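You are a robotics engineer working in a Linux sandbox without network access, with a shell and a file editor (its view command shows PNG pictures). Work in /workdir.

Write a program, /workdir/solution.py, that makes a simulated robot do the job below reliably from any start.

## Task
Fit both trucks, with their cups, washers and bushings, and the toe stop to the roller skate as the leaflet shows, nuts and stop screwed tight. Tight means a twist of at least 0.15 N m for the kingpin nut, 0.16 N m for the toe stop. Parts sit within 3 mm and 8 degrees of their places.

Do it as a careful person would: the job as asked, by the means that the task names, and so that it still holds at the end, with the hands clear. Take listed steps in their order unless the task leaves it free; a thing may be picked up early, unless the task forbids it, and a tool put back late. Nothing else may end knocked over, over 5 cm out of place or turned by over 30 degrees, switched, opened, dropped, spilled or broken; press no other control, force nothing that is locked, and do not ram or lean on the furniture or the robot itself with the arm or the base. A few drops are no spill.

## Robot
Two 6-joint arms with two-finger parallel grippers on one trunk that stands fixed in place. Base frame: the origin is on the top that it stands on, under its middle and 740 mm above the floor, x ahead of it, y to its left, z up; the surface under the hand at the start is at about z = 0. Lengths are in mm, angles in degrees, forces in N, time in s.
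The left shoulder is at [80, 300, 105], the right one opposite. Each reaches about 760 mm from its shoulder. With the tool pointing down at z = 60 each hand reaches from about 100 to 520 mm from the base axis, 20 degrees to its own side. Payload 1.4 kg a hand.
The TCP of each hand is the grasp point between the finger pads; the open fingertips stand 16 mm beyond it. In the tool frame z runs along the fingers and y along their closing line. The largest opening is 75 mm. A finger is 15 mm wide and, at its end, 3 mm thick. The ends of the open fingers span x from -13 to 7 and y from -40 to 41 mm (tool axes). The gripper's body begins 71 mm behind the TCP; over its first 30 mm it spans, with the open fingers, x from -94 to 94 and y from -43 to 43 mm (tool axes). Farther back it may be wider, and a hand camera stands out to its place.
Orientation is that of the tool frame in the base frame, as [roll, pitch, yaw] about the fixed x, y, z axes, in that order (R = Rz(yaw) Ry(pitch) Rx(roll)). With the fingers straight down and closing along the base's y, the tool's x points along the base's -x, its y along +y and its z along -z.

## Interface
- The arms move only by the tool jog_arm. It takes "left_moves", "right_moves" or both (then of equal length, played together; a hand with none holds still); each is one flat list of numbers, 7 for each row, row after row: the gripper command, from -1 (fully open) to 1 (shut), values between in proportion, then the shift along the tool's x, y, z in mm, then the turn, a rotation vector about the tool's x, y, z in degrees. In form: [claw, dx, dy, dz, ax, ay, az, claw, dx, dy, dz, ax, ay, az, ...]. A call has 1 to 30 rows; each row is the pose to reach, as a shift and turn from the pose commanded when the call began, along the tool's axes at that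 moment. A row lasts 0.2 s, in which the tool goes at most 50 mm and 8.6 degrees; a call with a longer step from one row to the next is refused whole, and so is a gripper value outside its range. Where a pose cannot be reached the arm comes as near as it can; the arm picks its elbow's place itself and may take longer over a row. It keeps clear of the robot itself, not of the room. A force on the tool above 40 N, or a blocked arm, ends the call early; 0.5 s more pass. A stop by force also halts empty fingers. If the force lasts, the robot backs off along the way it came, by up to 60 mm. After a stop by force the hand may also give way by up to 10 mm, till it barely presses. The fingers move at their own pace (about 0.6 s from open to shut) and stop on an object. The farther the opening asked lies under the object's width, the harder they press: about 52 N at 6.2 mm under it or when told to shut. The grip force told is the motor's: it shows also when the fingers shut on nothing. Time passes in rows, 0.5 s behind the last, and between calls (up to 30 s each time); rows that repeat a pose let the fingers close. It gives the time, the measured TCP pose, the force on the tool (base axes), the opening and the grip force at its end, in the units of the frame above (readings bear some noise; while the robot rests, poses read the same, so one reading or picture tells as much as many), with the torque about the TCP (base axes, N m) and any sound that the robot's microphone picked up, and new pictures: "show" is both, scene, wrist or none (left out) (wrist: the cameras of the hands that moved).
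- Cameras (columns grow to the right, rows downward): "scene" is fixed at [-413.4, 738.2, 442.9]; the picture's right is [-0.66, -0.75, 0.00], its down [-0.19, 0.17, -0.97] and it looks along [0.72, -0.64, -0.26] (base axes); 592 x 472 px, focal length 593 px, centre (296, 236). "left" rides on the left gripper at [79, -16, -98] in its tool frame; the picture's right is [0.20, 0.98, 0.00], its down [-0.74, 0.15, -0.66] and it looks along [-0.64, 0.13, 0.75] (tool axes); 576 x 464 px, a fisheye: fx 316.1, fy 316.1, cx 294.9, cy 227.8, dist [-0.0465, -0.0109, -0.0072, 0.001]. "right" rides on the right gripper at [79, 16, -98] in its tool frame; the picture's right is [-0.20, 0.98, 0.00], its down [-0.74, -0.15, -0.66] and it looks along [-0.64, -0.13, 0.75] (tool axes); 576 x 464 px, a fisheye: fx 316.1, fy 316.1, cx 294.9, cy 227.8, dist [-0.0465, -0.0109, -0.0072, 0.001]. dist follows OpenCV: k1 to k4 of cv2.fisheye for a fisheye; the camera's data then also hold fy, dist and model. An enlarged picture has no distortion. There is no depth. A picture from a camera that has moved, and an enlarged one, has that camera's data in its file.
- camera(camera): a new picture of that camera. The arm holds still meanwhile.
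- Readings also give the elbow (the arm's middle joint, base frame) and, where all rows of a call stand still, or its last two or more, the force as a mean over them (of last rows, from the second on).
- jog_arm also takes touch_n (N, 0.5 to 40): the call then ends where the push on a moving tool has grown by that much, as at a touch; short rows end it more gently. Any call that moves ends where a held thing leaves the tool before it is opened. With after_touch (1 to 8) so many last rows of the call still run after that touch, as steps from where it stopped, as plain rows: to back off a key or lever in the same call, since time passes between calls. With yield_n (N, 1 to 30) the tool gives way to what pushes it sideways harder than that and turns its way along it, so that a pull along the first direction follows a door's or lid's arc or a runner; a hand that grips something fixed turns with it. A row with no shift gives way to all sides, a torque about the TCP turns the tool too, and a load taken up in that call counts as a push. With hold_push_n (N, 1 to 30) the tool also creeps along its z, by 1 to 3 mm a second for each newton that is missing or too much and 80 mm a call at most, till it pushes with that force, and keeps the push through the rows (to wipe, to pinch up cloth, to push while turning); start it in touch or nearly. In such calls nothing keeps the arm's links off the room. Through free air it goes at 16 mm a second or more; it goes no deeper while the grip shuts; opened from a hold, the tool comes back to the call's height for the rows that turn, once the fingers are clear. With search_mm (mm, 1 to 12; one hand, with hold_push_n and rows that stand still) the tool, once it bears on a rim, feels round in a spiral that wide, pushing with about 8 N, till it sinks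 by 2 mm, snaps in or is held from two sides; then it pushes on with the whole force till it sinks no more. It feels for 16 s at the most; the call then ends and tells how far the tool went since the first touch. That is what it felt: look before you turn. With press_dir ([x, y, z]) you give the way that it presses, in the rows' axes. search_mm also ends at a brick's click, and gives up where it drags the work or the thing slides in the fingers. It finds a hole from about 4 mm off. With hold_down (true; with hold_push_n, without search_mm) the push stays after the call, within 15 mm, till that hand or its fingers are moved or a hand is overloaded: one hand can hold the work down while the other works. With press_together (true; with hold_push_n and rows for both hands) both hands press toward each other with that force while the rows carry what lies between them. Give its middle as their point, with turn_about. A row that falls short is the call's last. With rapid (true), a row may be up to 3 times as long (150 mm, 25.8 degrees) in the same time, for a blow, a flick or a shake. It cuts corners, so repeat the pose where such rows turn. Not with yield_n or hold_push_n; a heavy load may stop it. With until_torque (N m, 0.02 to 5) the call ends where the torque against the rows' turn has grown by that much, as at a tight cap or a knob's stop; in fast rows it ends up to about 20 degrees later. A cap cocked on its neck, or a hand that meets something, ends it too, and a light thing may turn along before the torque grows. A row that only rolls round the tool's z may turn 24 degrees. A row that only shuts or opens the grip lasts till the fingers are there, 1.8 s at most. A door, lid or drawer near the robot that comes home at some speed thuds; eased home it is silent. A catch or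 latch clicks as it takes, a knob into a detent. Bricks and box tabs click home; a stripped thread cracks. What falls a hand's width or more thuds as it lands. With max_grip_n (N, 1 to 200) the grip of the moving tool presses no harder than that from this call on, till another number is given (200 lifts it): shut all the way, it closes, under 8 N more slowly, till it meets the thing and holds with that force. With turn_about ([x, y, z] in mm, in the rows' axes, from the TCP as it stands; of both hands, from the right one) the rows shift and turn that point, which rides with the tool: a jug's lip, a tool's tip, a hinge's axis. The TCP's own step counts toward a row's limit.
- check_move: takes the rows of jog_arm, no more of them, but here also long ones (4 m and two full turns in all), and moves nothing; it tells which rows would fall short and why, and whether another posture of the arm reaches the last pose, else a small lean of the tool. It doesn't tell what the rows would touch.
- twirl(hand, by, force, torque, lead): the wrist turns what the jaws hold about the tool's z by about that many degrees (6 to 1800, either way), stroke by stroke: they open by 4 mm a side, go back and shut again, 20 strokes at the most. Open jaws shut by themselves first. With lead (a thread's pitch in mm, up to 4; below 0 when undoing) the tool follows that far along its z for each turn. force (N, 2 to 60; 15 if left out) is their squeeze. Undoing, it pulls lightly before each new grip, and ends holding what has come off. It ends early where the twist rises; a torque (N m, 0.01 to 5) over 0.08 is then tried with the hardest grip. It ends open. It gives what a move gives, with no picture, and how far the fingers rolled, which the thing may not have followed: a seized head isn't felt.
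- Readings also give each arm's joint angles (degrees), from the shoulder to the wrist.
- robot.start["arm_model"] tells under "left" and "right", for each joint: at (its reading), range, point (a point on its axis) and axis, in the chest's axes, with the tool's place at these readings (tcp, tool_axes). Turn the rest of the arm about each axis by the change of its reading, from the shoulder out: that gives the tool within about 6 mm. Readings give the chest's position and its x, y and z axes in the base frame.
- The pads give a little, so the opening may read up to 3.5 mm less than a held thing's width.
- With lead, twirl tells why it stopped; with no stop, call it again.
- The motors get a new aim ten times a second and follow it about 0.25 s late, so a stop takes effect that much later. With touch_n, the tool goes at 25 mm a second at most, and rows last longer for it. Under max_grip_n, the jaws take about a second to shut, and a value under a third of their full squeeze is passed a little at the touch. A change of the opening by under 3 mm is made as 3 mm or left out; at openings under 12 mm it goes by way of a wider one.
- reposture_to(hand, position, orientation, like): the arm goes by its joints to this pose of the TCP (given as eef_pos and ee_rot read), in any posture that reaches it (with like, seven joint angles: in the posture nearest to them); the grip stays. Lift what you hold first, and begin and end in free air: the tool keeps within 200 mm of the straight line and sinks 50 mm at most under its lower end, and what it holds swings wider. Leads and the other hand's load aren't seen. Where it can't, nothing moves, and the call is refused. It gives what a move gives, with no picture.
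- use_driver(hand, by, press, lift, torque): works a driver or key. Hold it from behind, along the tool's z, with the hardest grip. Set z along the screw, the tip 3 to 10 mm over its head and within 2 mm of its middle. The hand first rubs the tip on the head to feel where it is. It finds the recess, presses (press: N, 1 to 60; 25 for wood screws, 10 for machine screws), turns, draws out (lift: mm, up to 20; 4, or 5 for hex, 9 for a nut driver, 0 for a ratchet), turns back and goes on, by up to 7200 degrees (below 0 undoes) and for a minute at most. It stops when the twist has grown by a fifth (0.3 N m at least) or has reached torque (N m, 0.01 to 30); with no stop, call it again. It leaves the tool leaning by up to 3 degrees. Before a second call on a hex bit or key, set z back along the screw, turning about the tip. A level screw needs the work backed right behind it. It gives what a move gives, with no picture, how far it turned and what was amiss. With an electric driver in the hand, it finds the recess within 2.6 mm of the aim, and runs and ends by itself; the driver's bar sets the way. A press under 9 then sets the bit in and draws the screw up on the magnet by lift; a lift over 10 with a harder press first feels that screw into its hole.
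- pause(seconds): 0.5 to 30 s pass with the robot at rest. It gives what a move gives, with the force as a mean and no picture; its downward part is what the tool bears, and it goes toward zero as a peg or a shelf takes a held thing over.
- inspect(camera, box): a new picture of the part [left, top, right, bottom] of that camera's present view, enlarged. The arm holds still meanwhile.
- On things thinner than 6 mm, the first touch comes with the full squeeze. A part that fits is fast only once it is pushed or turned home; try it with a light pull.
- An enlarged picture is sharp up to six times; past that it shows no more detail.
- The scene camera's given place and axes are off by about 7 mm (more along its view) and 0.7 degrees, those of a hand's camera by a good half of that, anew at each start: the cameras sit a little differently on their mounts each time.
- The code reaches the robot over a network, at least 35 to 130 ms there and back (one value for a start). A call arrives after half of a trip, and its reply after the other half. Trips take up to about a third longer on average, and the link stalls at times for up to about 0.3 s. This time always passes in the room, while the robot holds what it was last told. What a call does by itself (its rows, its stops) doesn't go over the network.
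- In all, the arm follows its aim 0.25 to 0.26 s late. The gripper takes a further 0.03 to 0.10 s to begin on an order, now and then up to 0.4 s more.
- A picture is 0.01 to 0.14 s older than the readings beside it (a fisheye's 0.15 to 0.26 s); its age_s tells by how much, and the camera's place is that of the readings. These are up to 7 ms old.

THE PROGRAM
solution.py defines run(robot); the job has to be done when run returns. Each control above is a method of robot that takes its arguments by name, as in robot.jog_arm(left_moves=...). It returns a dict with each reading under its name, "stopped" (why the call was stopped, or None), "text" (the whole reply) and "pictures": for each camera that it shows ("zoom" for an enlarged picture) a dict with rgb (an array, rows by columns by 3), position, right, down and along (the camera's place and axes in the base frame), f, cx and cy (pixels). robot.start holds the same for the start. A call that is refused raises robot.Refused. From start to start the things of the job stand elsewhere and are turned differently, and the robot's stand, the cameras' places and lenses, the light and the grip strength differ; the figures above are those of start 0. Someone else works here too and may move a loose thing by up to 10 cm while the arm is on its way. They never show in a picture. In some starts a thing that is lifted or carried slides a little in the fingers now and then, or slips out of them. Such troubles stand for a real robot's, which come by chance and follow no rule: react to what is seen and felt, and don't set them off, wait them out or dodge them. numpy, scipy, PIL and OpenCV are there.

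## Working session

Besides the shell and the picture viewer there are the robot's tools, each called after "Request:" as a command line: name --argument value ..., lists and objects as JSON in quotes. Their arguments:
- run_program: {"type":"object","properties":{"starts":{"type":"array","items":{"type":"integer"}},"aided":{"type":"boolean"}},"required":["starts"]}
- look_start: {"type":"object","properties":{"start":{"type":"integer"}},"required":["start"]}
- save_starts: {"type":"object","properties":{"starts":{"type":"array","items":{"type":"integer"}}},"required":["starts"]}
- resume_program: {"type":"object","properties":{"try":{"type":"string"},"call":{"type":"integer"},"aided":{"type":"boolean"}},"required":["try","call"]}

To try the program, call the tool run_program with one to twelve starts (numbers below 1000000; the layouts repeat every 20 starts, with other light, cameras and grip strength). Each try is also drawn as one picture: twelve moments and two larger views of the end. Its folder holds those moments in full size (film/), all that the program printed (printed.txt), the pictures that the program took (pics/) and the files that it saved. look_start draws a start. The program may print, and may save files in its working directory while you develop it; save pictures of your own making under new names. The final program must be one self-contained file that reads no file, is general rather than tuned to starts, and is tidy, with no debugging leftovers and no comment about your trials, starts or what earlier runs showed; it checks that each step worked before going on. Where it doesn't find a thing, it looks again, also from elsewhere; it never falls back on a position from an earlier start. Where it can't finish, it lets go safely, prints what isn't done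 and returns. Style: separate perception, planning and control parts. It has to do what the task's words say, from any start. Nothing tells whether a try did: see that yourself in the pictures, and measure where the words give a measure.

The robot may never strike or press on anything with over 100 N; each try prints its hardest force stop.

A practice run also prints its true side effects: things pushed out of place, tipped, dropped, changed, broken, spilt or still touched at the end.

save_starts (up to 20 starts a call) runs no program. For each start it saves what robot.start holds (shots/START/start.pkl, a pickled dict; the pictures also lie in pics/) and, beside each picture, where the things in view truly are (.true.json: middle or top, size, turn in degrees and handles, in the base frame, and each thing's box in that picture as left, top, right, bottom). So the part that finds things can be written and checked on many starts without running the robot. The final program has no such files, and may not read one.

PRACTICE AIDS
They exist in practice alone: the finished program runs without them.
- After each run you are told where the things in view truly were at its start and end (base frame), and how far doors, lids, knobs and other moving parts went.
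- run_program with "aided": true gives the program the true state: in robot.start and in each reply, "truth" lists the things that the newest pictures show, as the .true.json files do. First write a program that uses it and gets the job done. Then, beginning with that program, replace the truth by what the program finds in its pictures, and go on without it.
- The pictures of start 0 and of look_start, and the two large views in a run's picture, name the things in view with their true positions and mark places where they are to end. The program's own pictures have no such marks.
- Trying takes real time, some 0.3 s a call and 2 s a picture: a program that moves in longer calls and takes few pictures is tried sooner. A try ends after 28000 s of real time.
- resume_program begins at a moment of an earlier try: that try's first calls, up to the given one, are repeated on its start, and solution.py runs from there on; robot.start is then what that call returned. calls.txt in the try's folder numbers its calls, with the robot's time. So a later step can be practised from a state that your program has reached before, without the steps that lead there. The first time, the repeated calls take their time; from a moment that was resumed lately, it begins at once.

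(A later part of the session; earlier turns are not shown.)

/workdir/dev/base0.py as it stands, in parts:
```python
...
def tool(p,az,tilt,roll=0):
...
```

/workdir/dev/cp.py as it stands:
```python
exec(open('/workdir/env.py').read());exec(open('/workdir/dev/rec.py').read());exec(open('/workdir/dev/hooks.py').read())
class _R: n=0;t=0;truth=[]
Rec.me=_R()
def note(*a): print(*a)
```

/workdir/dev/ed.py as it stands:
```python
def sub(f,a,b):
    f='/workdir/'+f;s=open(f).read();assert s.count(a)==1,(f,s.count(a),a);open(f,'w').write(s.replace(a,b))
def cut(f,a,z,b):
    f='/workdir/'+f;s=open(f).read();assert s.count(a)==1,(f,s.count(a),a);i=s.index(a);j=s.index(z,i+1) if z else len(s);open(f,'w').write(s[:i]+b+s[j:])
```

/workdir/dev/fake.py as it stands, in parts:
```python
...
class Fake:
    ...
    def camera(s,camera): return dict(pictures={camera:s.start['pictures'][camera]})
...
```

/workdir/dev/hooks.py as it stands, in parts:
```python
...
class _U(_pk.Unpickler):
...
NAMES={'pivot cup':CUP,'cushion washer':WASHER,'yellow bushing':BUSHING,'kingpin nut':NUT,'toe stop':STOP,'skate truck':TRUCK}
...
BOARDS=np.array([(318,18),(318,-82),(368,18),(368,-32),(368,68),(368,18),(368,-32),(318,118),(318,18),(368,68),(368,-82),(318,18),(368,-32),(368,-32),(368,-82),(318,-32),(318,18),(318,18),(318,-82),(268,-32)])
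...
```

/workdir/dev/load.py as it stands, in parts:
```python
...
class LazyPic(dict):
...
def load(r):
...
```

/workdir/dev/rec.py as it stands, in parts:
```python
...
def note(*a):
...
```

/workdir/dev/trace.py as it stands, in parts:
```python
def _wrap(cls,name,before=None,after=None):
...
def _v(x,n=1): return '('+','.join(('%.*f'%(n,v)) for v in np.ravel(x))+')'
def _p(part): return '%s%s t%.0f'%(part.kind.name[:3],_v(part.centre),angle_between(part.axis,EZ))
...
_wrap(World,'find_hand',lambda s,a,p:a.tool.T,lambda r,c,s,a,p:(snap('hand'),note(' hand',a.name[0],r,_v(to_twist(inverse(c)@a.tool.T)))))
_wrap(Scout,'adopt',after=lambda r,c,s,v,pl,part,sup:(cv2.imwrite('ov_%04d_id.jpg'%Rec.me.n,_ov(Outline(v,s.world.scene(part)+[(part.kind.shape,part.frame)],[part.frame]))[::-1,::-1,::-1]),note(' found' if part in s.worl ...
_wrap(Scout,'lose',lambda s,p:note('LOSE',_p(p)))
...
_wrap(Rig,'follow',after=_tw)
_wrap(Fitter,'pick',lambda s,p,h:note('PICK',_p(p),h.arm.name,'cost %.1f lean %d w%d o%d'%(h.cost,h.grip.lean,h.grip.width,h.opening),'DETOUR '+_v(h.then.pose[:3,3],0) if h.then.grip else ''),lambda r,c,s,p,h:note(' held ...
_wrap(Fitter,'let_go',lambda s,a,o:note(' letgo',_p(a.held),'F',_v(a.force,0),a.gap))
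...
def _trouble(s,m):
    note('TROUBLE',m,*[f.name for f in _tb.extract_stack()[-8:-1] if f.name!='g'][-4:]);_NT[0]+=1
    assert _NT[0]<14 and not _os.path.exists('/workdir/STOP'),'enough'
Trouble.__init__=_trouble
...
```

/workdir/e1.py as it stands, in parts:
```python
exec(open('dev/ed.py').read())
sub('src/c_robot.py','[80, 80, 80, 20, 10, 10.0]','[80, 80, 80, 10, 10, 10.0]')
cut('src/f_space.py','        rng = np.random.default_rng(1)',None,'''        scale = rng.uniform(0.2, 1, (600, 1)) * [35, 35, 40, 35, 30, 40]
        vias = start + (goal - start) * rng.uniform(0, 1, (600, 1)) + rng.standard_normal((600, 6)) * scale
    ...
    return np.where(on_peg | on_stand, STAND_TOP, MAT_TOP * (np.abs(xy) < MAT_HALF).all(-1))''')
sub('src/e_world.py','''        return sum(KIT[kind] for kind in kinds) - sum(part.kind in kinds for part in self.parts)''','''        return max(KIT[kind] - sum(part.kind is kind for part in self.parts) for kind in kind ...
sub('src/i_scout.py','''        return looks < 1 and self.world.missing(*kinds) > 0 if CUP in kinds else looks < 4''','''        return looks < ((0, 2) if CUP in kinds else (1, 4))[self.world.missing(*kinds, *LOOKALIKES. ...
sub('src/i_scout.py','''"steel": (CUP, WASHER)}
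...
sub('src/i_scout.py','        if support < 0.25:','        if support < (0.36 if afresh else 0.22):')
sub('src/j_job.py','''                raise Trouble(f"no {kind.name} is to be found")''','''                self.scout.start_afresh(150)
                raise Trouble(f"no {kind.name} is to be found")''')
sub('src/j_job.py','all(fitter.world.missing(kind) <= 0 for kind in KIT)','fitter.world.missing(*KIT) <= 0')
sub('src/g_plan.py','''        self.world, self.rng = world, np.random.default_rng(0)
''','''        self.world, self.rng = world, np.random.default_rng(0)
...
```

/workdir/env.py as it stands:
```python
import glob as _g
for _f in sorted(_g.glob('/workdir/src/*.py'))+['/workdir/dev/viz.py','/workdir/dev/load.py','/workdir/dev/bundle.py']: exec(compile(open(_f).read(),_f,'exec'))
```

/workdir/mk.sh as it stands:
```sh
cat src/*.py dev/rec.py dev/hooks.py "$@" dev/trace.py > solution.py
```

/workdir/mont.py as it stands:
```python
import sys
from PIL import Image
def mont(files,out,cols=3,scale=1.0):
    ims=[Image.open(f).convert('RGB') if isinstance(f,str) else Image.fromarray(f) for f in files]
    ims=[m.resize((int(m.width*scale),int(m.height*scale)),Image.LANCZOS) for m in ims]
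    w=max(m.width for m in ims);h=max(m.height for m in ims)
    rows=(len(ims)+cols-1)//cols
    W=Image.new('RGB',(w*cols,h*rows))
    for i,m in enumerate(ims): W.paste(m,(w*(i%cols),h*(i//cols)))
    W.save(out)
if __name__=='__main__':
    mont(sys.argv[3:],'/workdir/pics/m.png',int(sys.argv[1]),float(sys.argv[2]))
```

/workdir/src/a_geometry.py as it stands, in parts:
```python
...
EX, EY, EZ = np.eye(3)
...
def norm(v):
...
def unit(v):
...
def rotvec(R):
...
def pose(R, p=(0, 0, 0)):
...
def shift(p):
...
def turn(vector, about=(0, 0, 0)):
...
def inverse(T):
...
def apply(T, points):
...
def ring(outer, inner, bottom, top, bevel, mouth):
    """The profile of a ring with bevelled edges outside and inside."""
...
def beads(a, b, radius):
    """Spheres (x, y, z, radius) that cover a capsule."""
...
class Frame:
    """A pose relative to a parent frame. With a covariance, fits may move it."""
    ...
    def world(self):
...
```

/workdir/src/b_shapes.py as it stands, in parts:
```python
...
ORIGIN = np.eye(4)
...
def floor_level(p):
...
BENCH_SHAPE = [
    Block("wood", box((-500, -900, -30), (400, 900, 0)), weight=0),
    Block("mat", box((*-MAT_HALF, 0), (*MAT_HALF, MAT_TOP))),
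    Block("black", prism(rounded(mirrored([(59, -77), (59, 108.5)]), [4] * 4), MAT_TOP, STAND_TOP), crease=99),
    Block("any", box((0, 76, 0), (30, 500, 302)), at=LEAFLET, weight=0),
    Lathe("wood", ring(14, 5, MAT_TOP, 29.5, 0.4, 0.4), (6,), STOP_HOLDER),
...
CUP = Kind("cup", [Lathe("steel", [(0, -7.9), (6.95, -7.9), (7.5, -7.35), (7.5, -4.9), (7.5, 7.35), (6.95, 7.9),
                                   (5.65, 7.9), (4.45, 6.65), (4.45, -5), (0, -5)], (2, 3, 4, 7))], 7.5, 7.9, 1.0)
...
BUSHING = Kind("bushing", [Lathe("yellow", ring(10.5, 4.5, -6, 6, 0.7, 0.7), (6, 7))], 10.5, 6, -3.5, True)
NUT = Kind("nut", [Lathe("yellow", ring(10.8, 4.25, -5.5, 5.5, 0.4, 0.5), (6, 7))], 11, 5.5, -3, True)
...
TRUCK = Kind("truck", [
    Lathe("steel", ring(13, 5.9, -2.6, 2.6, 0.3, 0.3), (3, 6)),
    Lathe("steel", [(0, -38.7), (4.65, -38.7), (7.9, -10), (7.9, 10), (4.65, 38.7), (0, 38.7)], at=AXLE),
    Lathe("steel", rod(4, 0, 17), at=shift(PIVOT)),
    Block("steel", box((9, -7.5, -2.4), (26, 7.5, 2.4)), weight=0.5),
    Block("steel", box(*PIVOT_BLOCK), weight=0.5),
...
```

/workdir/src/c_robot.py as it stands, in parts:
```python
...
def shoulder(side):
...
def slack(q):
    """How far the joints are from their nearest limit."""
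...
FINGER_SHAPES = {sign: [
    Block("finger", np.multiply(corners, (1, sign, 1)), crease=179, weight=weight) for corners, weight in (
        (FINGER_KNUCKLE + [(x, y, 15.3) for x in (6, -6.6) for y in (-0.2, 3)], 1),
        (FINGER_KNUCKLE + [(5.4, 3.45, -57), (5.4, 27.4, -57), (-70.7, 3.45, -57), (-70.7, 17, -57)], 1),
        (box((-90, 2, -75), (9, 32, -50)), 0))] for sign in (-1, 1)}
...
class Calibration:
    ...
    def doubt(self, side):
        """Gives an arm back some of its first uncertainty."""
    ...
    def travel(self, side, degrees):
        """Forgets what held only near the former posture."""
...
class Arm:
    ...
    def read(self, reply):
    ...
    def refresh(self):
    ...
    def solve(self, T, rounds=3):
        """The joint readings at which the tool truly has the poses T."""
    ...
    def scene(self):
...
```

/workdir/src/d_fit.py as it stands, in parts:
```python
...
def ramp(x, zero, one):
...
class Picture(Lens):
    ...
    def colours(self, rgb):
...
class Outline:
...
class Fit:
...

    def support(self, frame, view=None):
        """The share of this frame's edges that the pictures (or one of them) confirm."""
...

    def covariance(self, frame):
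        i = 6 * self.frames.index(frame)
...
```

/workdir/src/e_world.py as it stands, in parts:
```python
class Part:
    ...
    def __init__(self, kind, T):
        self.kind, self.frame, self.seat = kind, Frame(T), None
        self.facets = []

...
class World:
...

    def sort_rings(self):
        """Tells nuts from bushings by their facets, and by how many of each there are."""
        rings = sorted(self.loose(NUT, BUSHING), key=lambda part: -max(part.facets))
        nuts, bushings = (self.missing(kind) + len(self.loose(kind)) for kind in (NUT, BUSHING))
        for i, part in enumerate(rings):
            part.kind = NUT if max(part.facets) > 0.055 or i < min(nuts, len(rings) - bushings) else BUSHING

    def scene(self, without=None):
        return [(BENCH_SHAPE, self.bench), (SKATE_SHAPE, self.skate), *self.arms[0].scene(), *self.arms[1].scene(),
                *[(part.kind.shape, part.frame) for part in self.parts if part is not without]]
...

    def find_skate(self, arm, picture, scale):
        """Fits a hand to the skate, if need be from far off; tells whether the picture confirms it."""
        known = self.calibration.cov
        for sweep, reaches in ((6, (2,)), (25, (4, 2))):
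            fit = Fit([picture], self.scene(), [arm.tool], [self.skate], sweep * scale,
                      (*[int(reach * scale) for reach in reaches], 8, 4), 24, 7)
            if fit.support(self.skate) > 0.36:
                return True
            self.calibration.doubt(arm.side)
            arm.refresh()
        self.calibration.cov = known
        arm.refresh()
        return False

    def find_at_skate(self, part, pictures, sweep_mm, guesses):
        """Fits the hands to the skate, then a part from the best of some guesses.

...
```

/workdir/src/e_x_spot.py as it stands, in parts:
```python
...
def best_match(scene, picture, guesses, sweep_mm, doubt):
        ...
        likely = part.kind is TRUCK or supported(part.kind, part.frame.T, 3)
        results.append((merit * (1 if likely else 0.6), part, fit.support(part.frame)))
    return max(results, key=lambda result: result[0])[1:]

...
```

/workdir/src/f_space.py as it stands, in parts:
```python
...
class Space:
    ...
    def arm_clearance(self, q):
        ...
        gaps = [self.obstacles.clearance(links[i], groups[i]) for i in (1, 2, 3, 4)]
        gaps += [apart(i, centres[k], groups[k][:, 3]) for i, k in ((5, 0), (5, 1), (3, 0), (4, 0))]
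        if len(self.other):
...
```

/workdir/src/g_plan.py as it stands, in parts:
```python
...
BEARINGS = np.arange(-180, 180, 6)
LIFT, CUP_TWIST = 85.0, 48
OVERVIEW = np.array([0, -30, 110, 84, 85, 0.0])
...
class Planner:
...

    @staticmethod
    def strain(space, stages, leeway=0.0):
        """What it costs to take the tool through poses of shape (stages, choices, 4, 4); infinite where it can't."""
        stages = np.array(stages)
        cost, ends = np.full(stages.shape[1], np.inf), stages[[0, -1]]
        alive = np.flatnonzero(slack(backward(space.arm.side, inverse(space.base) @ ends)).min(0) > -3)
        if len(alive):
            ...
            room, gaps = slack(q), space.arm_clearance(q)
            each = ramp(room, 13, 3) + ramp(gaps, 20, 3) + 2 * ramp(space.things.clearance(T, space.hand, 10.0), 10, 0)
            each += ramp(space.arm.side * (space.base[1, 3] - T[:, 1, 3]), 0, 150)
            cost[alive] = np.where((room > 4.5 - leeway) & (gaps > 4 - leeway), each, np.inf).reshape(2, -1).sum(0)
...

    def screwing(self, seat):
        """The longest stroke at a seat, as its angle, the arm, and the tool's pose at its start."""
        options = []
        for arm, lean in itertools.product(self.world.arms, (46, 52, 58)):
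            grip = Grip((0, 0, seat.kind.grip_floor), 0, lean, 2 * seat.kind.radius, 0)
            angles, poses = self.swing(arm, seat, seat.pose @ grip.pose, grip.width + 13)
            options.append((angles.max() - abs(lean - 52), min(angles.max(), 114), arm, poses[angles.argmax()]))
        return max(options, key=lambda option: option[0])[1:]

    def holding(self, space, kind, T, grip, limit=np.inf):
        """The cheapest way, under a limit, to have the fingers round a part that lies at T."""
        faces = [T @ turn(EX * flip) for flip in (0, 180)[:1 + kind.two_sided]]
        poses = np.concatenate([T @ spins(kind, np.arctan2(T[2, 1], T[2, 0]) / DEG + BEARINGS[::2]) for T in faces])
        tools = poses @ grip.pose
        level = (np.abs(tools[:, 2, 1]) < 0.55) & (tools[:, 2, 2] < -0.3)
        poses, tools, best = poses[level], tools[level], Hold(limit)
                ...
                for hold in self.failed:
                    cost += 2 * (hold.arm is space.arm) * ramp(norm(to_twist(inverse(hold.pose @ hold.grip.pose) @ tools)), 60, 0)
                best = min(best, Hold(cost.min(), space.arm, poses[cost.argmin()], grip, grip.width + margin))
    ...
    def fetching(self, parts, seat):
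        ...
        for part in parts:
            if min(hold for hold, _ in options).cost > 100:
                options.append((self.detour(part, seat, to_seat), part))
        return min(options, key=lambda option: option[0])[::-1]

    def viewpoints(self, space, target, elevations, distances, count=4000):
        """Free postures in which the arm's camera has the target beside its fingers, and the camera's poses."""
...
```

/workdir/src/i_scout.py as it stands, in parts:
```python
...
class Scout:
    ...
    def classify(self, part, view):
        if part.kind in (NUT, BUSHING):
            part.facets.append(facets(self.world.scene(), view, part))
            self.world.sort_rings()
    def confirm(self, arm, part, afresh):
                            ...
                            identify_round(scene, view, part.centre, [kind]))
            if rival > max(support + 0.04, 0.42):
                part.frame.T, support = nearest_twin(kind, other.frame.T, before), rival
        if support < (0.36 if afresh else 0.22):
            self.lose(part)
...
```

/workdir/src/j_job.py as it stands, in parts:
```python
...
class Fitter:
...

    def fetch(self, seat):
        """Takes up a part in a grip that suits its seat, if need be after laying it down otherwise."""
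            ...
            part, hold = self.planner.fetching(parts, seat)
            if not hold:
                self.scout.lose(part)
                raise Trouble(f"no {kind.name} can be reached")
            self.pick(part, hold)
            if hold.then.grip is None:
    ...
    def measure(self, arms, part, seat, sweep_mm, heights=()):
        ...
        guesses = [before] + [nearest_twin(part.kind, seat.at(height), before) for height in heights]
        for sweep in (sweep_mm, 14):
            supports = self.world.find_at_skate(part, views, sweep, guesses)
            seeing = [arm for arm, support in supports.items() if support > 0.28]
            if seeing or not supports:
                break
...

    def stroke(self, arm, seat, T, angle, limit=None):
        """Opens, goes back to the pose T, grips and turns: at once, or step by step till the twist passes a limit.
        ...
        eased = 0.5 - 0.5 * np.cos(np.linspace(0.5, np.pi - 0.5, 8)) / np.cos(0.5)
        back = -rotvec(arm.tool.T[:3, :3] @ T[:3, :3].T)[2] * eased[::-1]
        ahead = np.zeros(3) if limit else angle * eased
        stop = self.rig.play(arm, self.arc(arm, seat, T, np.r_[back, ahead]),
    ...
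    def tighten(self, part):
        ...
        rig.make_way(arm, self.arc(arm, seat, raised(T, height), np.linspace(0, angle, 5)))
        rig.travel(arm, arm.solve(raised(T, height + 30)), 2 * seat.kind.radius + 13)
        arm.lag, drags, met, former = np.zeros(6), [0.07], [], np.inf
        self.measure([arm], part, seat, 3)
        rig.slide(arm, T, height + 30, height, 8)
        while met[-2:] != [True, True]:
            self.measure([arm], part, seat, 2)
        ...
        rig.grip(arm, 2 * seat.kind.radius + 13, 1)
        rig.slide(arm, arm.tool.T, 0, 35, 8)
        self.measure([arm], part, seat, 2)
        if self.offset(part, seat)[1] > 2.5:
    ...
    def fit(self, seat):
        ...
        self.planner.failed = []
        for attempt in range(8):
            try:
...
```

```bash
cd /workdir && python3 - <<'E'
exec(open('dev/ed.py').read())
sub('src/f_space.py','groups[k][:, 3]) for i, k in','groups[k][:, 3]) + 4 for i, k in')
sub('src/g_plan.py','''            each = ramp(room, 13, 3) + ramp(gaps, 20, 3) + 2 * ramp(space.things.clearance(T, space.hand, 10.0), 10, 0)
''','''            each = ramp(room, 13, 3) + ramp(gaps, 20, 3) + 3 * ramp(gaps, 12, 3)
            each += 2 * ramp(space.things.clearance(T, space.hand, 10.0), 10, 0)
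''')
sub('src/g_plan.py','cost += 2 * (hold.arm is space.arm)','cost += 3 * (hold.arm is space.arm)')
sub('src/g_plan.py','''            if min(hold for hold, _ in options).cost > 100:
''','''            if min(hold for hold, _ in options).cost > (14 if part is parts[0] else 100):
''')
sub('src/g_plan.py','''    def viewpoints(''','''    def nudging(self, part):
        """A hold beside a part from which the fingertips can push it, along the hold's x, to where it has more room."""
        poses, best = shift(part.centre) @ spins(CUP), Hold()
        path = np.array([poses @ shift(EX * NUDGE * share) for share in (0.4, 0.7, 1)])
        places = path[..., :3, 3]
        bases = apply(self.world.calibration.base, np.array([shoulder(-1), shoulder(1)]))
        room = self.space(self.world.arms[0], target=part).things.clearance(path.reshape(-1, 4, 4), part.kind.beads)
        worth = room.reshape(3, -1).mean(0) / 5 + norm((places[-1, :, None] - bases)[..., :2]).min(1).clip(0, 170) / 8
        worth[(floor_level(places) > floor_level(part.centre)).any(0)] = -np.inf
        for arm, bearing, lean in itertools.product(self.world.arms, (-90, 0, 90, 180), (0, 20, 40)):
            grip = Grip((-part.kind.beads[0, 3] - 14, 0, -min(part.kind.half / 2, 3)), bearing, lean, 6, 0)
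            stages = [raised(poses @ shift(EX * NUDGE * share) @ grip.pose, height) for share, height in (
                (0, 0), (0, 30), (0, LIFT), (0.25, 0), (0.5, 0), (0.75, 0), (1, LIFT), (1, 30), (1, 0))]
            cost = self.strain(self.space(arm, grip.width, part), stages) - worth + self.rng.uniform(0, 2, len(poses))
            best = min(best, Hold(cost.min(), arm, poses[cost.argmin()], grip, grip.width))
        return best

    def viewpoints(''')
sub('src/g_plan.py','LIFT, CUP_TWIST = 85.0, 48','LIFT, NUDGE, CUP_TWIST = 85.0, 55.0, 48')
sub('src/j_job.py','''            if not hold:
                self.scout.lose(part)
                raise Trouble(f"no {kind.name} can be reached")
''','''            if not hold:
                self.nudge(part)
                raise Trouble(f"a {kind.name} lay where it can't be gripped")
''')
sub('src/j_job.py','''    def fetch(''','''    def nudge(self, part):
        """Pushes a round part out of a tight spot, if that can be done. It is then to be sought anew."""
        hold, rig = part.kind is not TRUCK and self.planner.nudging(part), self.rig
        if hold:
            self.approach(hold, hold.opening)
            self.scout.confirm(hold.arm, part, True)
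            T, ahead = pose(hold.pose[:3, :3], part.centre) @ hold.grip.pose, hold.pose[:3, 0]
            rig.slide(hold.arm, T, LIFT, 12, 14)
            rig.trim(hold.arm, raised(T, 12))
            rig.slide(hold.arm, T, 12, 0)
            rig.slide(hold.arm, T, 0, NUDGE, 3, ahead)
            rig.slide(hold.arm, raised(T, NUDGE, ahead), 0, LIFT, 10)
        self.scout.lose(part)

    def fetch(''')
sub('src/j_job.py','''        rig.travel(arm, arm.solve(raised(T, height + 30)), 2 * seat.kind.radius + 13)
''','''        halfway = turn(-EZ * angle / 2, seat.pose[:3, 3]) @ T
        rig.travel(arm, arm.solve(raised(halfway, height + 25)), 2 * seat.kind.radius + 13)
''')
sub('src/j_job.py','''        rig.slide(arm, T, height + 30, height, 8)
''','''        rig.slide(arm, halfway, height + 25, height, 8)
''')
sub('src/j_job.py','''        rig.slide(arm, arm.tool.T, 0, 35, 8)
''','''        rig.follow(arm, self.arc(arm, seat, raised(T, height), np.linspace(self.turned(arm, T), angle / 2, 6)))
        rig.slide(arm, halfway, height, 30, 8)
''')
sub('src/j_job.py','''        back = -rotvec(arm.tool.T[:3, :3] @ T[:3, :3].T)[2] * eased[::-1]
''','''        back = self.turned(arm, T) * eased[::-1]
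''')
sub('src/j_job.py','''    def stroke(''','''    @staticmethod
    def turned(arm, T):
        """How far the tool has gone clockwise from a pose."""
        return -rotvec(arm.tool.T[:3, :3] @ T[:3, :3].T)[2]

    def stroke(''')
cut('src/g_plan.py','    def screwing(','    def holding(','''    def screwing(self, seat):
        """The longest stroke at a seat that can be entered halfway, as its angle, the arm, and the tool's first pose."""
        options = []
        for arm, lean in itertools.product(self.world.arms, (46, 52, 58)):
            grip = Grip((0, 0, seat.kind.grip_floor), 0, lean, 2 * seat.kind.radius, 0)
            angles, poses = self.swing(arm, seat, seat.pose @ grip.pose, grip.width + 13)
            angle = min(angles.max(), 114)
            first = angles.argmax() - (angles.max() - angle) // 12
            if slack(arm.solve(raised(poses[first - angle // 12], 40))) < 3:
                angle = 0
            merit = angle + angles.max() / 10 - abs(lean - 52) + self.rng.uniform(0, 10 * len(self.failed))
            options.append((merit, angle, arm, poses[first]))
        return max(options, key=lambda option: option[0])[1:]

''')
E
cat >> a1.py <<'E'
    t=time.time();h=P.nudging(part);print('nudge',h.arm.name,h.cost,h.pose[:3,0],h.grip.lean,h.arm.solve(h.pose@h.grip.pose),time.time()-t)
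for s in (43,41,57,53,44,51):
    n,f=_U(open(sorted(glob.glob('runs/017_start%d/cp_*'%s))[-1],'rb')).load()
    for seat in seats()[-3:]:
        angle,arm,T=f.planner.screwing(seat);print(s,seat.name,angle,arm.name,end='; ')
    print()
E
python3 a1.py; cat t1.py | head -50
```

```text
48 [-138.8  317.7   10.4] [-0.7 -0.   0.7]
left []
right []
nudge left -23.034239357078082 [0. 1. 0.] 0 [-25.  -29.6 149.3  60.3  88.5  66.1] 0.2727396488189697
55 [-147.5  337.5    8.8] [-0.9  0.4 -0. ]
left [(75, 8.3), (90, 6.1), (90, 6.1)]
right []
left 10.303695307123515 75 False [ -0.2  -2.  137.   62.4  85.2 -27.6] (array([-10.,   0.,  95.,  75.,  90.,   0.]), np.float64(25.0)) 2.891110897064209
exec(open('dev/cp.py').read())
from multiprocessing import Pool
def layout(n,rng):
    D=glob.glob('runs/012_start%d'%n)+glob.glob('runs/013_start%d'%(n+20))+glob.glob('runs/009_start%d'%n);L=load(D[0]);B=np.r_[BOARDS[n],0];w=World(pickle.load(open('shots/%d/start.pkl'%n,'rb')));w.calibration.origin=shift(-B)
    for a in w.arms: a.refresh()
    for e in L[:3 if n==2 else 20]:
        for t in e['r'].get('truth',[]):
            k=NAMES.get(t['name']);c=t['centre']-B if k else 0
            if not k or any(norm(c-p.c)<5 for p in w.parts): continue
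            if k is TRUCK: T=pose(rot(EZ*t['yaw'])@rot(-EY*t['tilt']),c)@shift((-13.5,0,0))
            else:
                d=(180 if c[0]<-130 else 90*np.sign(c[1])) if 20<t['tilt']<70 else rng.uniform(0,360);T=pose(rot(EZ*d)@rot(EY*t['tilt']),c)
            p=Part(k,T);p.c=c;w.parts.append(p)
    return w
def job(n):
    w=layout(n,np.random.default_rng(n+int(sys.argv[1])));pl=Planner(w);out=[];t0=time.process_time()
    for seat in seats():
        s=''
        for k in range(3):
            P=[p for p in w.parts if p.kind is seat.kind and not p.seat]
            if seat.kind is TRUCK: P=sorted(P,key=lambda p:-p.c[1])[:1]
            if not P: s='-';break
            part,h=pl.fetching(P,seat)
            if not h: s+='FAIL';break
            s+='%s%.0f'%(h.arm.name[0],h.cost)+('CE'[h.grip.width>20] if seat.kind is TRUCK else '')
            if h.then.grip is None: break
            part.frame.T=h.then.pose;s+='>'
        if seat.threaded: a=pl.screwing(seat);s+='/%s%d'%(a[1].name[0],a[0])
        if P: part.seat=seat;part.frame.T=seat.pose
        out.append(s)
    return '%d %s %.0fs'%(n,' '.join(out),time.process_time()-t0)
if __name__=='__main__':
  with Pool(2) as P: print('\n'.join(P.map(job,[int(a) for a in sys.argv[2:]] or range(20),1)))Traceback (most recent call last):
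  File "/workdir/a1.py", line 13, in <module>
    t=time.time();h=P.nudging(part);print('nudge',h.arm.name,h.cost,h.pose[:3,0],h.grip.lean,h.arm.solve(h.pose@h.grip.pose),time.time()-t)
                                                  ^^^^^^^^^^
AttributeError: 'NoneType' object has no attribute 'name'
```

```bash
cd /workdir && sh v.sh 017_start51 660 770 " hand | found | reject | WIDE "| cut -c1-90 | awk '/STEP toe/{p=1} p' | sed -E 's/ F \([^)]*\)//'; sh v.sh 017_start51 500 690 | grep -E "stroke|TIGHTEN" | awk '{if($2=="TIGHTEN")printf "\n"; else printf "%s%s ",($3==".00"?"":"*"$5":"),$(NF-1)}'
```

```text
699 STEP toe stop
699 PICK toe(-48.7,-185.2,32.4) t92 right cost 4.0 lean 88 w38 o52 
702 part .51 toe(-48.1,-183.8,31.8) t92 T(0,-1,-1) t92
705 part .58 toe(-47.2,-183.5,31.3) t92 T(-1,-1,0) t92
710 held 36.4 (-0.4,-0.2,-0.1,-0.1,-0.0,-1.6) ()
715 seen (.61,.68) (.5,.6) toe(.0,-101.0,259.1) t1 T(0,0,0) t1
719 seen (.60,.67) (.6,.6) toe(.2,-101.3,250.6) t0 T(0,0,0) t0
722 seen (.59,.60) (.5,.5) toe(.1,-100.6,238.7) t0 T(0,1,0) t0
725 letgo toe(-0.8,-100.5,237.2) t1 36.4
728 seen (.65) (.5) toe(-0.9,-101.2,236.7) t1 T(0,0,0) t0
728 TIGHTEN
730 seen (.61) (.6) toe(-0.1,-101.1,236.4) t1 T(-1,0,1) t0
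732 seen (.62) (.6) toe(-0.0,-101.4,236.7) t1 T(-1,0,0) t0
733 stroke .00 114 114 M .04 36.4
734 stroke .00 114 114 M .09 36.0
735 stroke .00 114 113 M .10 36.4
736 stroke .00 114 113 M .05 36.4
737 stroke .00 114 114 M .09 36.0
738 stroke .00 114 113 M .06 36.8
739 stroke .00 114 113 M .07 36.4
740 stroke .00 114 114 M .04 36.0
741 seen () () toe(.0,-101.0,233.6) t0 T(-1,0,0) t0
742 stroke .00 114 113 M .03 36.4
743 stroke .00 114 113 M .04 36.4
753 stroke .30 114 108 M .03 36.0
754 seen (.56) (.4) toe(.0,-100.8,233.1) t1 T(-1,0,0) t0
755 stroke .00 114 114 M .11 36.0
759 stroke .30 114 34 M .76 36.0
760 seen (.51) (.5) toe(-0.4,-101.6,231.9) t1 T(-1,1,0) t0
763 stroke .30 114 22 M .67 36.0
766 seen (.63) (.6) toe(-0.1,-101.0,231.5) t1 T(-1,0,0) t0
767 END

.06 .09 .02 .05 .07 .04 .10 .07 .01 .10 .04 .01 .08 .06 .02 .04 .03 *108:.06 *108:.04 *96:.35 *22:.50 
.06 .09 .01 .04 .06 .05 .11 .04 .06 .06 .06 .05 .04 .04 .08 .01 .03 *108:.06 
```

```bash
cd /workdir && python3 - <<'E'
exec(open('dev/ed.py').read())
sub('src/g_plan.py','self.world.arms, (-90, 0, 90, 180), (0, 20, 40)):','self.world.arms, range(0, 360, 45), (0, 15, 30, 45)):')
E
python3 a1.py | grep -E "nudge|rear"
cat > a3.py <<'E'
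exec(open('dev/cp.py').read())
from multiprocessing import Pool
def job(d):
    n,f=_U(open(sorted(glob.glob(d+'/cp_*'))[-1],'rb')).load();w=f.world;w.parts=[];L=load(d);o=inverse(w.calibration.base)[:2,3];B=np.r_[BOARDS[norm(BOARDS-o).argmin()],0.];out=[]
    for a in w.arms: a.held=None
    for e in L:
        r=e['r']
        if not isinstance(r,dict): continue
        if 'left_ee_rot' in r:
            for a in w.arms: a.read(r)
        if e['name']!='inspect': continue
        arm=w.arms[e['kw']['camera']=='right'];p=r['pictures']['zoom'];pic=None
        for t in r['truth']:
            k=NAMES.get(t['name'])
            if k not in (NUT,BUSHING) or t['centre'][2]>60: continue
            pic=pic or Picture(p,arm.camera,arm.cast);c=t['centre']-B
            if norm(pic.project(c)-pic.size/2)>0.2*pic.size[0]: continue
            part,sup=identify_round(w.scene(),pic,c,[BUSHING])
            if norm(part.centre-c)>12 or sup<0.25: continue
            out.append(dict(d=d,n=e['n'],nut=k is NUT,tilt=t['tilt'],pic=dict(p),C=arm.camera.world,cast=arm.cast,T=part.frame.T,sup=sup,tool=arm.tool.T,gap=arm.gap))
    return out
if __name__=='__main__':
    with Pool(2) as P: R=sum(P.map(job,sorted(glob.glob('runs/017_*')+glob.glob('runs/015_*')),1),[])
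    pickle.dump(R,open('rings.pkl','wb'));print(len(R),sum(r['nut'] for r in R))
E
export OMP_NUM_THREADS=1 OPENBLAS_NUM_THREADS=1; time python3 a3.py; python3 mont.py 4 0.4 runs/017_start47/ov_00{31,82,97}_id.jpg runs/017_start47/ov_0242_id.jpg
```

```text
nudge left -23.46272594744764 [0.1 1.  0. ] 0 [-24.7 -29.1 149.1  60.   88.5  60.4] 0.6485252380371094
nudge left -19.693367009304403 [-0.2  1.   0. ] 0 [ -5.4 -27.3 149.1  57.8  91.   47.8] 0.7752096652984619
nudge left -20.687202014159183 [ 0. -1.  0.] 0 [-11.2 -26.5 147.7  57.   90.8  33.4] 0.7196488380432129
43 rear nut 114 left; 43 front nut 114 right; 43 toe stop 108 right; 
41 rear nut 114 left; 41 front nut 108 right; 41 toe stop 108 right; 
57 rear nut 114 left; 57 front nut 108 right; 57 toe stop 114 right; 
53 rear nut 114 left; 53 front nut 108 right; 53 toe stop 114 right; 
44 rear nut 114 left; 44 front nut 108 right; 44 toe stop 114 right; 
51 rear nut 108 left; 51 front nut 114 right; 51 toe stop 114 right; 
293 89
real	2m22.899s
user	4m20.821s
sys	0m2.414s
```

View /workdir/pics/m.png

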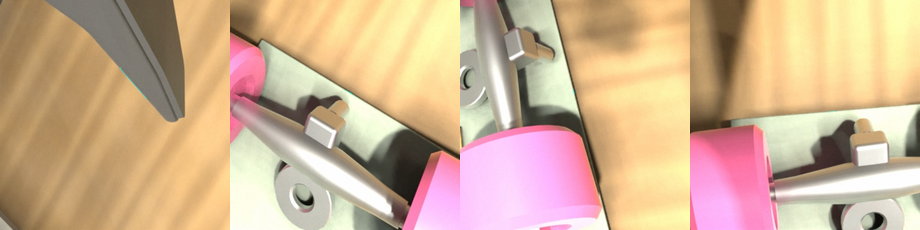

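```bash
cd /workdir && cat > a4.py <<'E'
exec(open('dev/cp.py').read())
R=pickle.load(open('rings.pkl','rb'));rng=np.random.default_rng(1)
def crop(r):
    pic=Picture(LazyPic(r['pic']),Frame(r['C']),r['cast']);c=r['T'][:3,3];u=pic.project(c);s=pic.scale(c)*15
    M=np.array([[s/36,0,u[0]-s],[0,s/36,u[1]-s]]);return cv2.warpAffine(LazyPic(r['pic'])['rgb'],M,(72,72),flags=cv2.WARP_INVERSE_MAP|cv2.INTER_LINEAR)[::-1,::-1,::-1]
rows=[]
for nut in (1,0):
    for side in (0,0,1,1):
        S=[r for r in R if r['nut']==nut and (20<r['tilt']<160)==side];rows.append(np.hstack([crop(S[i]) for i in rng.permutation(len(S))[:14]]))
    print(len(S))
cv2.imwrite('pics/m.png',np.vstack(rows))
E
python3 a4.py
```

```text
21
48
```

View /workdir/pics/m.png

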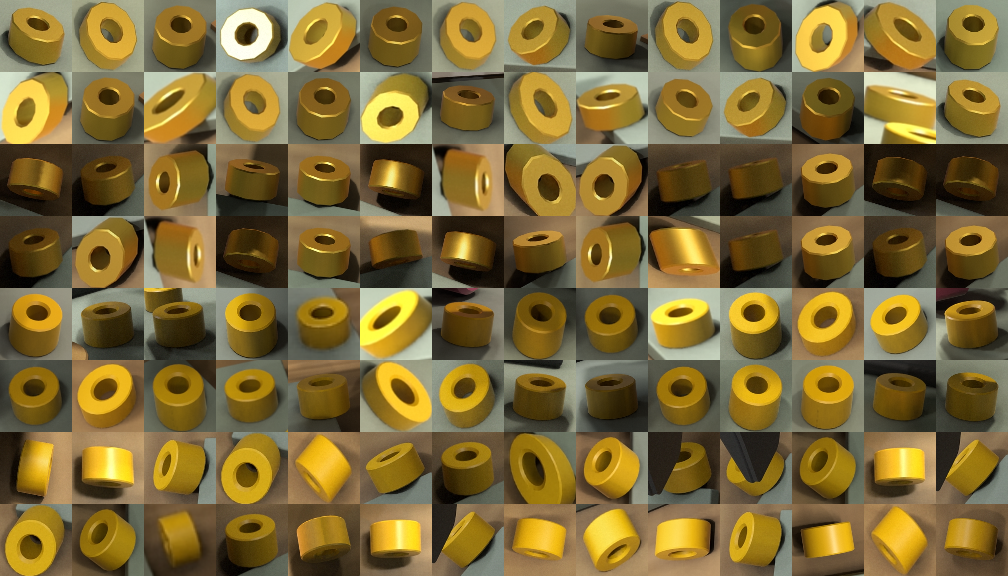

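```bash
cd /workdir && cat > a4.py <<'E'
exec(open('dev/cp.py').read())
from multiprocessing import Pool
R=pickle.load(open('rings.pkl','rb'))
def feat(r):
    pic=Picture(LazyPic(r['pic']),Frame(r['C']),r['cast']);tool=Frame(r['tool']);sc=pic.scale(r['T'][:3,3]);o=dict(nut=r['nut'],sc=sc,side=20<r['tilt']<160,id=(r['d'],*(r['T'][:2,3]/25).round()))
    base=[(BENCH_SHAPE,Frame(ORIGIN))]+[(FINGER_SHAPES[s],Frame(shift(EY*s*r['gap']/2),parent=tool)) for s in (-1,1)];S=[]
    for k in (BUSHING,NUT):
        p=Part(k,r['T']);p.doubt(4,4,8,4);scene=base+[(k.shape,p.frame)];f=Fit([pic],scene,[p.frame],None,0,(int(sc+4),4),12,3);S.append((f.support(p.frame),p,scene))
    o['ds']=S[1][0]-S[0][0];_,p,scene=max(S,key=lambda s:s[0]);o['fac']=facets(scene,pic,p)
    uv=pic.project(p.centre)+np.stack(np.meshgrid(*[np.linspace(-14,14,50)*sc]*2),-1);sol=solids_of(scene);m=render(pic,pic.camera,sol,uv)[1]==len(sol)-1;m=cv2.erode(np.uint8(m),np.ones((3,3)))>0
    rgb=pic.sample(uv)[m];rg,gb,grey=pic.colours(rgb)
    if not m.any(): return None
    o.update(rg=np.median(rg),gb=np.median(gb),grey=np.median(grey),bg=np.median(rgb[:,2]/rgb[:,1])*np.exp(r['cast'][1]),bg20=np.percentile(rgb[:,2]/rgb[:,1],20)*np.exp(r['cast'][1]),sd=np.std(np.log(grey+8)),face=abs(unit(p.centre-r['C'][:3,3])@p.axis),rsd=np.std(rg))
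    return o
if __name__=='__main__':
    with Pool(2) as P: F=[f for f in P.map(feat,R) if f]
    pickle.dump(F,open('feat.pkl','wb'))
    im=np.full((640,960,3),255,np.uint8)
    for k,(a,b) in enumerate((('fac','ds'),('grey','bg'),('face','fac'),('face','ds'),('bg20','rsd'),('ds','bg'))):
        x,y=[np.array([f[c] for f in F]) for c in (a,b)];X=(x-x.min())/np.ptp(x)*290+15+k%3*320;Y=305-(y-y.min())/np.ptp(y)*270+k//3*320
        for f,u,v in zip(F,X,Y): cv2.circle(im,(int(u),int(v)),3,(0,0,255) if f['nut'] else (255,0,0),1 if f['side'] else -1)
        cv2.putText(im,'x %s %.2f..%.2f y %s %.2f..%.2f'%(a,x.min(),x.max(),b,y.min(),y.max()),(k%3*320+5,k//3*320+18),0,.45,(0,0,0));cv2.rectangle(im,(k%3*320,k//3*320),(k%3*320+320,k//3*320+320),0)
    cv2.imwrite('pics/m.png',im)
E
export OMP_NUM_THREADS=1 OPENBLAS_NUM_THREADS=1; time python3 a4.py
```

```text
real	0m11.364s
user	0m21.436s
sys	0m0.308s
```

View /workdir/pics/m.png

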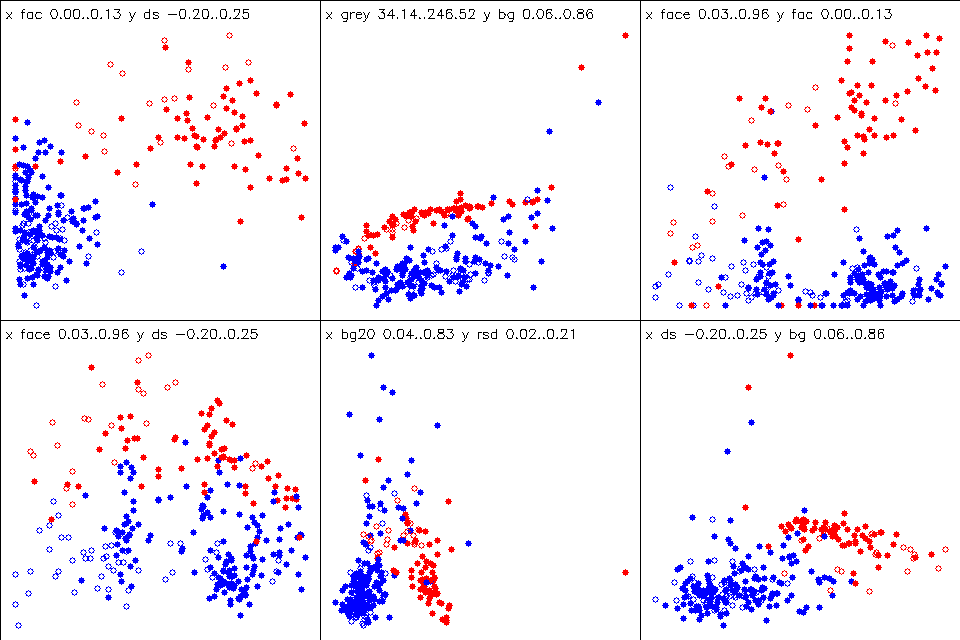

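```bash
cd /workdir && python3 - <<'E'
import pickle,numpy as np,collections
from scipy.optimize import minimize
np.set_printoptions(precision=2,suppress=True,linewidth=200)
F=pickle.load(open('feat.pkl','rb'));y=np.array([2*f['nut']-1 for f in F])
X=np.array([[f['fac']*20,f['ds']*10,min(f['bg20'],0.32)*10,f['grey']/100,1] for f in F])
w=minimize(lambda w:np.logaddexp(0,-y*(X@w)).sum()+0.1*(w[:-1]**2).sum(),np.zeros(5)).x;m=y*(X@w);print(w,np.sort(m)[:20])
for i in np.argsort(m)[:6]: print(F[i]['nut'],X[i],round(F[i]['sc'],1),round(F[i]['face'],2))
print(np.median((X@w)[y>0]),np.median((X@w)[y<0]))
E
```

```text
[ 3.03  2.91  3.76 -2.32 -8.05] [-2.21 -0.05  0.15  0.33  0.59  0.85  0.91  1.08  1.15  1.31  1.45  1.5   1.72  1.73  1.83  1.86  2.02  2.07  2.13  2.27]
True [ 0.   -0.27  2.88  1.81  1.  ] 2.1 0.15
False [0.07 0.6  2.37 1.21 1.  ] 6.7 0.4
False [0.09 0.19 3.01 1.82 1.  ] 4.4 0.86
True [0.   0.25 2.58 0.88 1.  ] 2.3 0.19
True [ 1.04 -0.02  1.79  0.51  1.  ] 7.6 0.21
False [0.1  0.04 2.9  1.78 1.  ] 4.4 0.85
6.74442467392716 -7.561063927494462
```

```bash
cd /workdir && python3 - <<'E'
exec(open('dev/ed.py').read())
open('src/e_x_spot.py','a').write('''

def nut_odds(scene, picture, ring):
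    """The log odds that a close-up shows a nut, which is flatter, more angular and paler than a bushing."""
    scale, fitted = picture.scale(ring.centre), []
    for kind in (BUSHING, NUT):
        part = Part(kind, ring.frame.T)
        part.doubt(4, 4, 8, 4)
        fit = Fit([picture], scene + [(kind.shape, part.frame)], [part.frame], None, 0, (int(scale + 4), 4), 12, 3)
        fitted.append((fit.support(part.frame), part))
    part = max(fitted, key=lambda each: each[0])[1]
    scene = scene + [(part.kind.shape, part.frame)]
    solids, uv = solids_of(scene), picture.project(part.centre) + np.mgrid[-14:14:50j, -14:14:50j].T * scale
    own = cv2.erode(np.uint8(render(picture, picture.camera, solids, uv)[1] == len(solids) - 1), np.ones((3, 3)))
    if not own.any():
        return 0.0
    rgb = picture.sample(uv)[own > 0]
    pallor = min(np.percentile(rgb[:, 2] / (rgb[:, 1] + 0.1), 20) * np.exp(picture.cast[1]), 0.32)
    odds = 60 * facets(scene, picture, part) + 29 * (fitted[1][0] - fitted[0][0]) + 38 * pallor - 0.023 * rgb.mean() - 8
    return np.clip(odds, -8, 8)
''')
sub('src/e_x_spot.py','''        results.append((merit * (1 if likely else 0.6), part, fit.support(part.frame)))
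''','''        shown = ramp(6 * len(fit.outlines[0].uv) / scale / part.kind.radius, 1.5, 4.5)
        results.append((merit * (1 if likely else 0.6), part, shown * fit.support(part.frame)))
''')
sub('src/e_world.py','self.facets = []','self.nut_odds = 0.0')
cut('src/e_world.py','    def sort_rings(','    def scene(','''    def sort_rings(self):
        """Tells nuts from bushings by their looks, and by how many of each there are."""
        rings = sorted(self.loose(NUT, BUSHING), key=lambda part: -part.nut_odds)
        nuts, bushings = (self.missing(kind) + len(self.loose(kind)) for kind in (NUT, BUSHING))
        for i, part in enumerate(rings):
            by_count = -2.5 if i >= nuts else 2.5 * (i < len(rings) - bushings)
            part.kind = NUT if part.nut_odds + by_count > 0 else BUSHING

''')
sub('src/i_scout.py','part.facets.append(facets(self.world.scene(), view, part))','part.nut_odds += nut_odds(self.world.scene(part), view, part)')
sub('src/i_scout.py','if rival > max(support + 0.04, 0.42):','if rival > max(support + 0.04, 0.3):')
sub('src/i_scout.py','if support < (0.36 if afresh else 0.22):','if support < (0.34 if afresh and kind in PAINTS["steel"] else 0.22):')
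cut('src/e_world.py','    def find_skate(','    def find_at_skate(','''    def find_skate(self, arm, picture, scale):
        """Fits a hand to the skate, if need be with what is on it and from far off; tells whether that worked."""
        known, fitted = self.calibration.cov, [part.frame for part in self.parts if part.seat and not part.seat.threaded]
        for extras, sweep, reaches in (([], 6, (2,)), (fitted, 6, (2,)), (fitted, 25, (4, 2))):
            if sweep > 6:
                self.calibration.doubt(arm.side)
            arm.refresh()
            fit = Fit([picture], self.scene(), [arm.tool], [self.skate, *extras], sweep * scale,
                      (*[int(reach * scale) for reach in reaches], 8, 4), 24, 7)
            if fit.support(self.skate) > 0.36 or (extras and fit.support() > 0.28):
                return True
        self.calibration.cov = known
        arm.refresh()
        return False

''')
cut('src/d_fit.py','    def support(','    def covariance(','''    def support(self, frame=None, view=None):
        """The share of the edges (or of one frame's) that the pictures (or one of them) confirm."""
        outlines = self.outlines if view is None else [self.outlines[view]]
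        weights = np.concatenate([o.weight * (o.of(frame) if frame else 1) for o in outlines])
        return np.concatenate([o.hits for o in outlines]) @ weights / (weights.sum() + 5)

''')
sub('src/j_job.py','''        for sweep in (sweep_mm, 14):
            supports = self.world.find_at_skate(part, views, sweep, guesses)
            seeing = [arm for arm, support in supports.items() if support > 0.28]
''','''        for sweep, enough in ((sweep_mm, 0.28), (14, 0.2 if part.frame.parent else 0.25)):
            supports = self.world.find_at_skate(part, views, sweep, guesses)
            seeing = [arm for arm, support in supports.items() if support > enough]
''')
sub('src/j_job.py','for attempt in range(8):','for attempt in range(12):')
s=open('dev/trace.py').read().replace('_v(part.facets,2)','_v(part.nut_odds,0)').replace('_v(p.facets,2)','_v(p.nut_odds,0)').replace('_NT[0]<14','_NT[0]<18')
s=s.replace("_NT=[0]","_wrap(Fitter,'nudge',lambda s,p:note('NUDGE',_p(p)))\n_NT=[0]");open('dev/trace.py','w').write(s)
E
for s in 40 41 43 44 47 48 51 53 55 57; do echo -n "$s seen $(grep -c ' seen' runs/017_start$s/notes.txt) wideT $(grep -c 'WIDE . True' runs/017_start$s/notes.txt) wideF $(grep -c 'WIDE . False' runs/017_start$s/notes.txt) handF $(grep -c 'hand . False' runs/017_start$s/notes.txt)/$(grep -c ' hand ' runs/017_start$s/notes.txt) rej $(grep -c reject runs/017_start$s/notes.txt) | "; grep -E "STEP" runs/017_start$s/notes.txt | sed -E 's/^\[([0-9]+).*/\1/' | awk '{printf "%d ",$1-p;p=$1}'; echo; done; sh v.sh 017_start48 50 110 | grep -E "twist|seen|letgo|STEP" | sed -E 's/lag \([^)]*\)//' | head -36
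```

```text
40 seen 73 wideT 4 wideF 2 handF 3/45 rej 11 | 33 45 64 31 31 30 56 39 54 72 30 32 26 102 
41 seen 84 wideT 2 wideF 1 handF 0/24 rej 18 | 30 36 59 27 30 59 33 78 71 36 39 31 41 106 
43 seen 67 wideT 1 wideF 0 handF 1/26 rej 4 | 32 31 39 61 32 40 29 60 69 31 31 31 29 
44 seen 72 wideT 1 wideF 2 handF 1/30 rej 19 | 32 55 30 27 30 48 32 55 37 28 36 30 32 
47 seen 51 wideT 0 wideF 0 handF 3/56 rej 164 | 111 32 48 31 56 33 30 32 148 52 
48 seen 41 wideT 0 wideF 0 handF 1/24 rej 17 | 35 45 34 31 37 37 31 55 33 33 
51 seen 100 wideT 2 wideF 2 handF 1/23 rej 15 | 28 35 43 31 29 45 38 64 48 46 33 34 34 94 97 
53 seen 62 wideT 2 wideF 0 handF 0/25 rej 12 | 34 36 38 28 30 33 33 33 39 58 81 29 27 
55 seen 48 wideT 1 wideF 0 handF 0/22 rej 7 | 30 47 29 39 35 50 40 44 34 39 
57 seen 72 wideT 1 wideF 0 handF 0/21 rej 8 | 32 38 30 28 36 31 42 40 35 39 37 27 32 82 
65 seen (.56,.56) (.7,.6) cup(.6,74.6,230.2) t1 T(0,-1,0) t1
71 seen (.58,.54) (.6,.7) cup(.1,75.4,221.8) t1 T(0,0,0) t1
74 seen (.60,.45) (.6,.7) cup(-0.3,74.1,216.1) t1 T(0,0,0) t1
76 twist (-1.1,76.9,209.9)  F (0,-3,4) M .10
77 twist (-1.4,75.4,211.0)  F (0,-1,0) M -0.03
77 letgo cup(-1.4,75.4,211.0) t1 F (0,-1,0) 14.0
80 seen (.54) (.6) cup(-0.2,75.4,212.0) t4 T(0,0,0) t1
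80 STEP front cup
99 seen (.58,.71) (.6,.6) cup(-0.9,-67.8,228.6) t2 T(0,0,-1) t0
105 seen (.57,.70) (.7,.6) cup(-0.0,-65.4,221.1) t1 T(0,0,0) t2
108 seen (.49,.59) (.7,.5) cup(-0.7,-64.2,216.3) t2 T(0,0,0) t1
110 twist (-1.2,-64.8,209.6)  F (1,0,5) M .01
```

```bash
cd /workdir && sh v.sh 017_start48 285 306 | cut -c1-100; sh v.sh 017_start48 250 284 | awk '/STEP rear truck/{p=1} p' | cut -c1-100; cat > a2.py <<'E'
exec(open('dev/cp.py').read())
import sys
d,name=sys.argv[1:3];L=load('runs/'+d);last=None
for e in L[int(sys.argv[3]):int(sys.argv[4])]:
    if isinstance(e['r'],dict):
        s=[(*(t['centre']).round(1).tolist(),round(t['tilt']),round(t['yaw'])) for t in e['r'].get('truth',[]) if name in t['name'] and t['name'] in NAMES and t['centre'][2]>100]
        if s and s!=last: print(e['n'],s);last=s
E
python3 a2.py 017_start48 cup 240 310 | head -20
```

```text
287 seen (.53,.66) (.6,.6) tru(1.3,43.5,256.1) t3 T(0,0,0) t4
290 seen (.54,.65) (.6,.6) tru(-0.2,38.9,257.8) t0 T(0,0,0) t1
293 seen (.52,.67) (.6,.5) tru(-0.4,38.0,249.3) t0 T(0,0,0) t1
296 seen (.50,.63) (.6,.5) tru(.3,37.8,240.9) t0 T(0,0,0) t1
300 seen (.50,.64) (.6,.5) tru(.4,39.0,240.7) t0 T(0,-1,-1) t1
301 letgo tru(-0.2,39.4,223.9) t0 F (0,0,-2) 13.6
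305 seen (.48,.62) (.7,.6) tru(.0,38.6,224.0) t0 T(0,0,0) t1
305 STEP front truck
305 PICK tru(43.9,-232.0,34.6) t1 right cost 5.7 lean 44 w15 o29 
250 STEP rear truck
250 PICK tru(68.5,323.2,18.5) t19 left cost 15.2 lean 40 w23 o37 DETOUR (-56,420,8)
254 part .70 tru(69.2,323.9,18.2) t18 T(-1,-1,0) t19
257 part .62 tru(68.9,324.5,18.0) t18 T(-1,-2,0) t19
261 held 23.2 (-0.1,.4,.5,-0.4,-0.1,-0.3) ()
266 letgo tru(-55.4,419.9,9.0) t26 F (-1,1,-1) 23.2
270 part .68 tru(-56.8,420.0,10.2) t21 T(2,-1,-1) t22
270 PICK tru(-56.8,420.0,10.2) t21 left cost 5.1 lean 56 w15 o29 
273 part .48 tru(-55.6,421.6,10.1) t21 T(0,-3,-1) t22
275 part .42 tru(-56.2,422.1,10.0) t20 T(1,-3,-1) t22
281 held 13.6 (.2,.2,-0.2,-0.5,.1,-0.8) ()Traceback (most recent call last):
  File "/workdir/a2.py", line 6, in <module>
    s=[(*(t['centre']).round(1).tolist(),round(t['tilt']),round(t['yaw'])) for t in e['r'].get('truth',[]) if name in t['name'] and t['name'] in NAMES and t['centre'][2]>100]
         ^^^^^^^^^^^^^^^^^^^
AttributeError: 'list' object has no attribute 'round'. Did you mean: 'count'?
```

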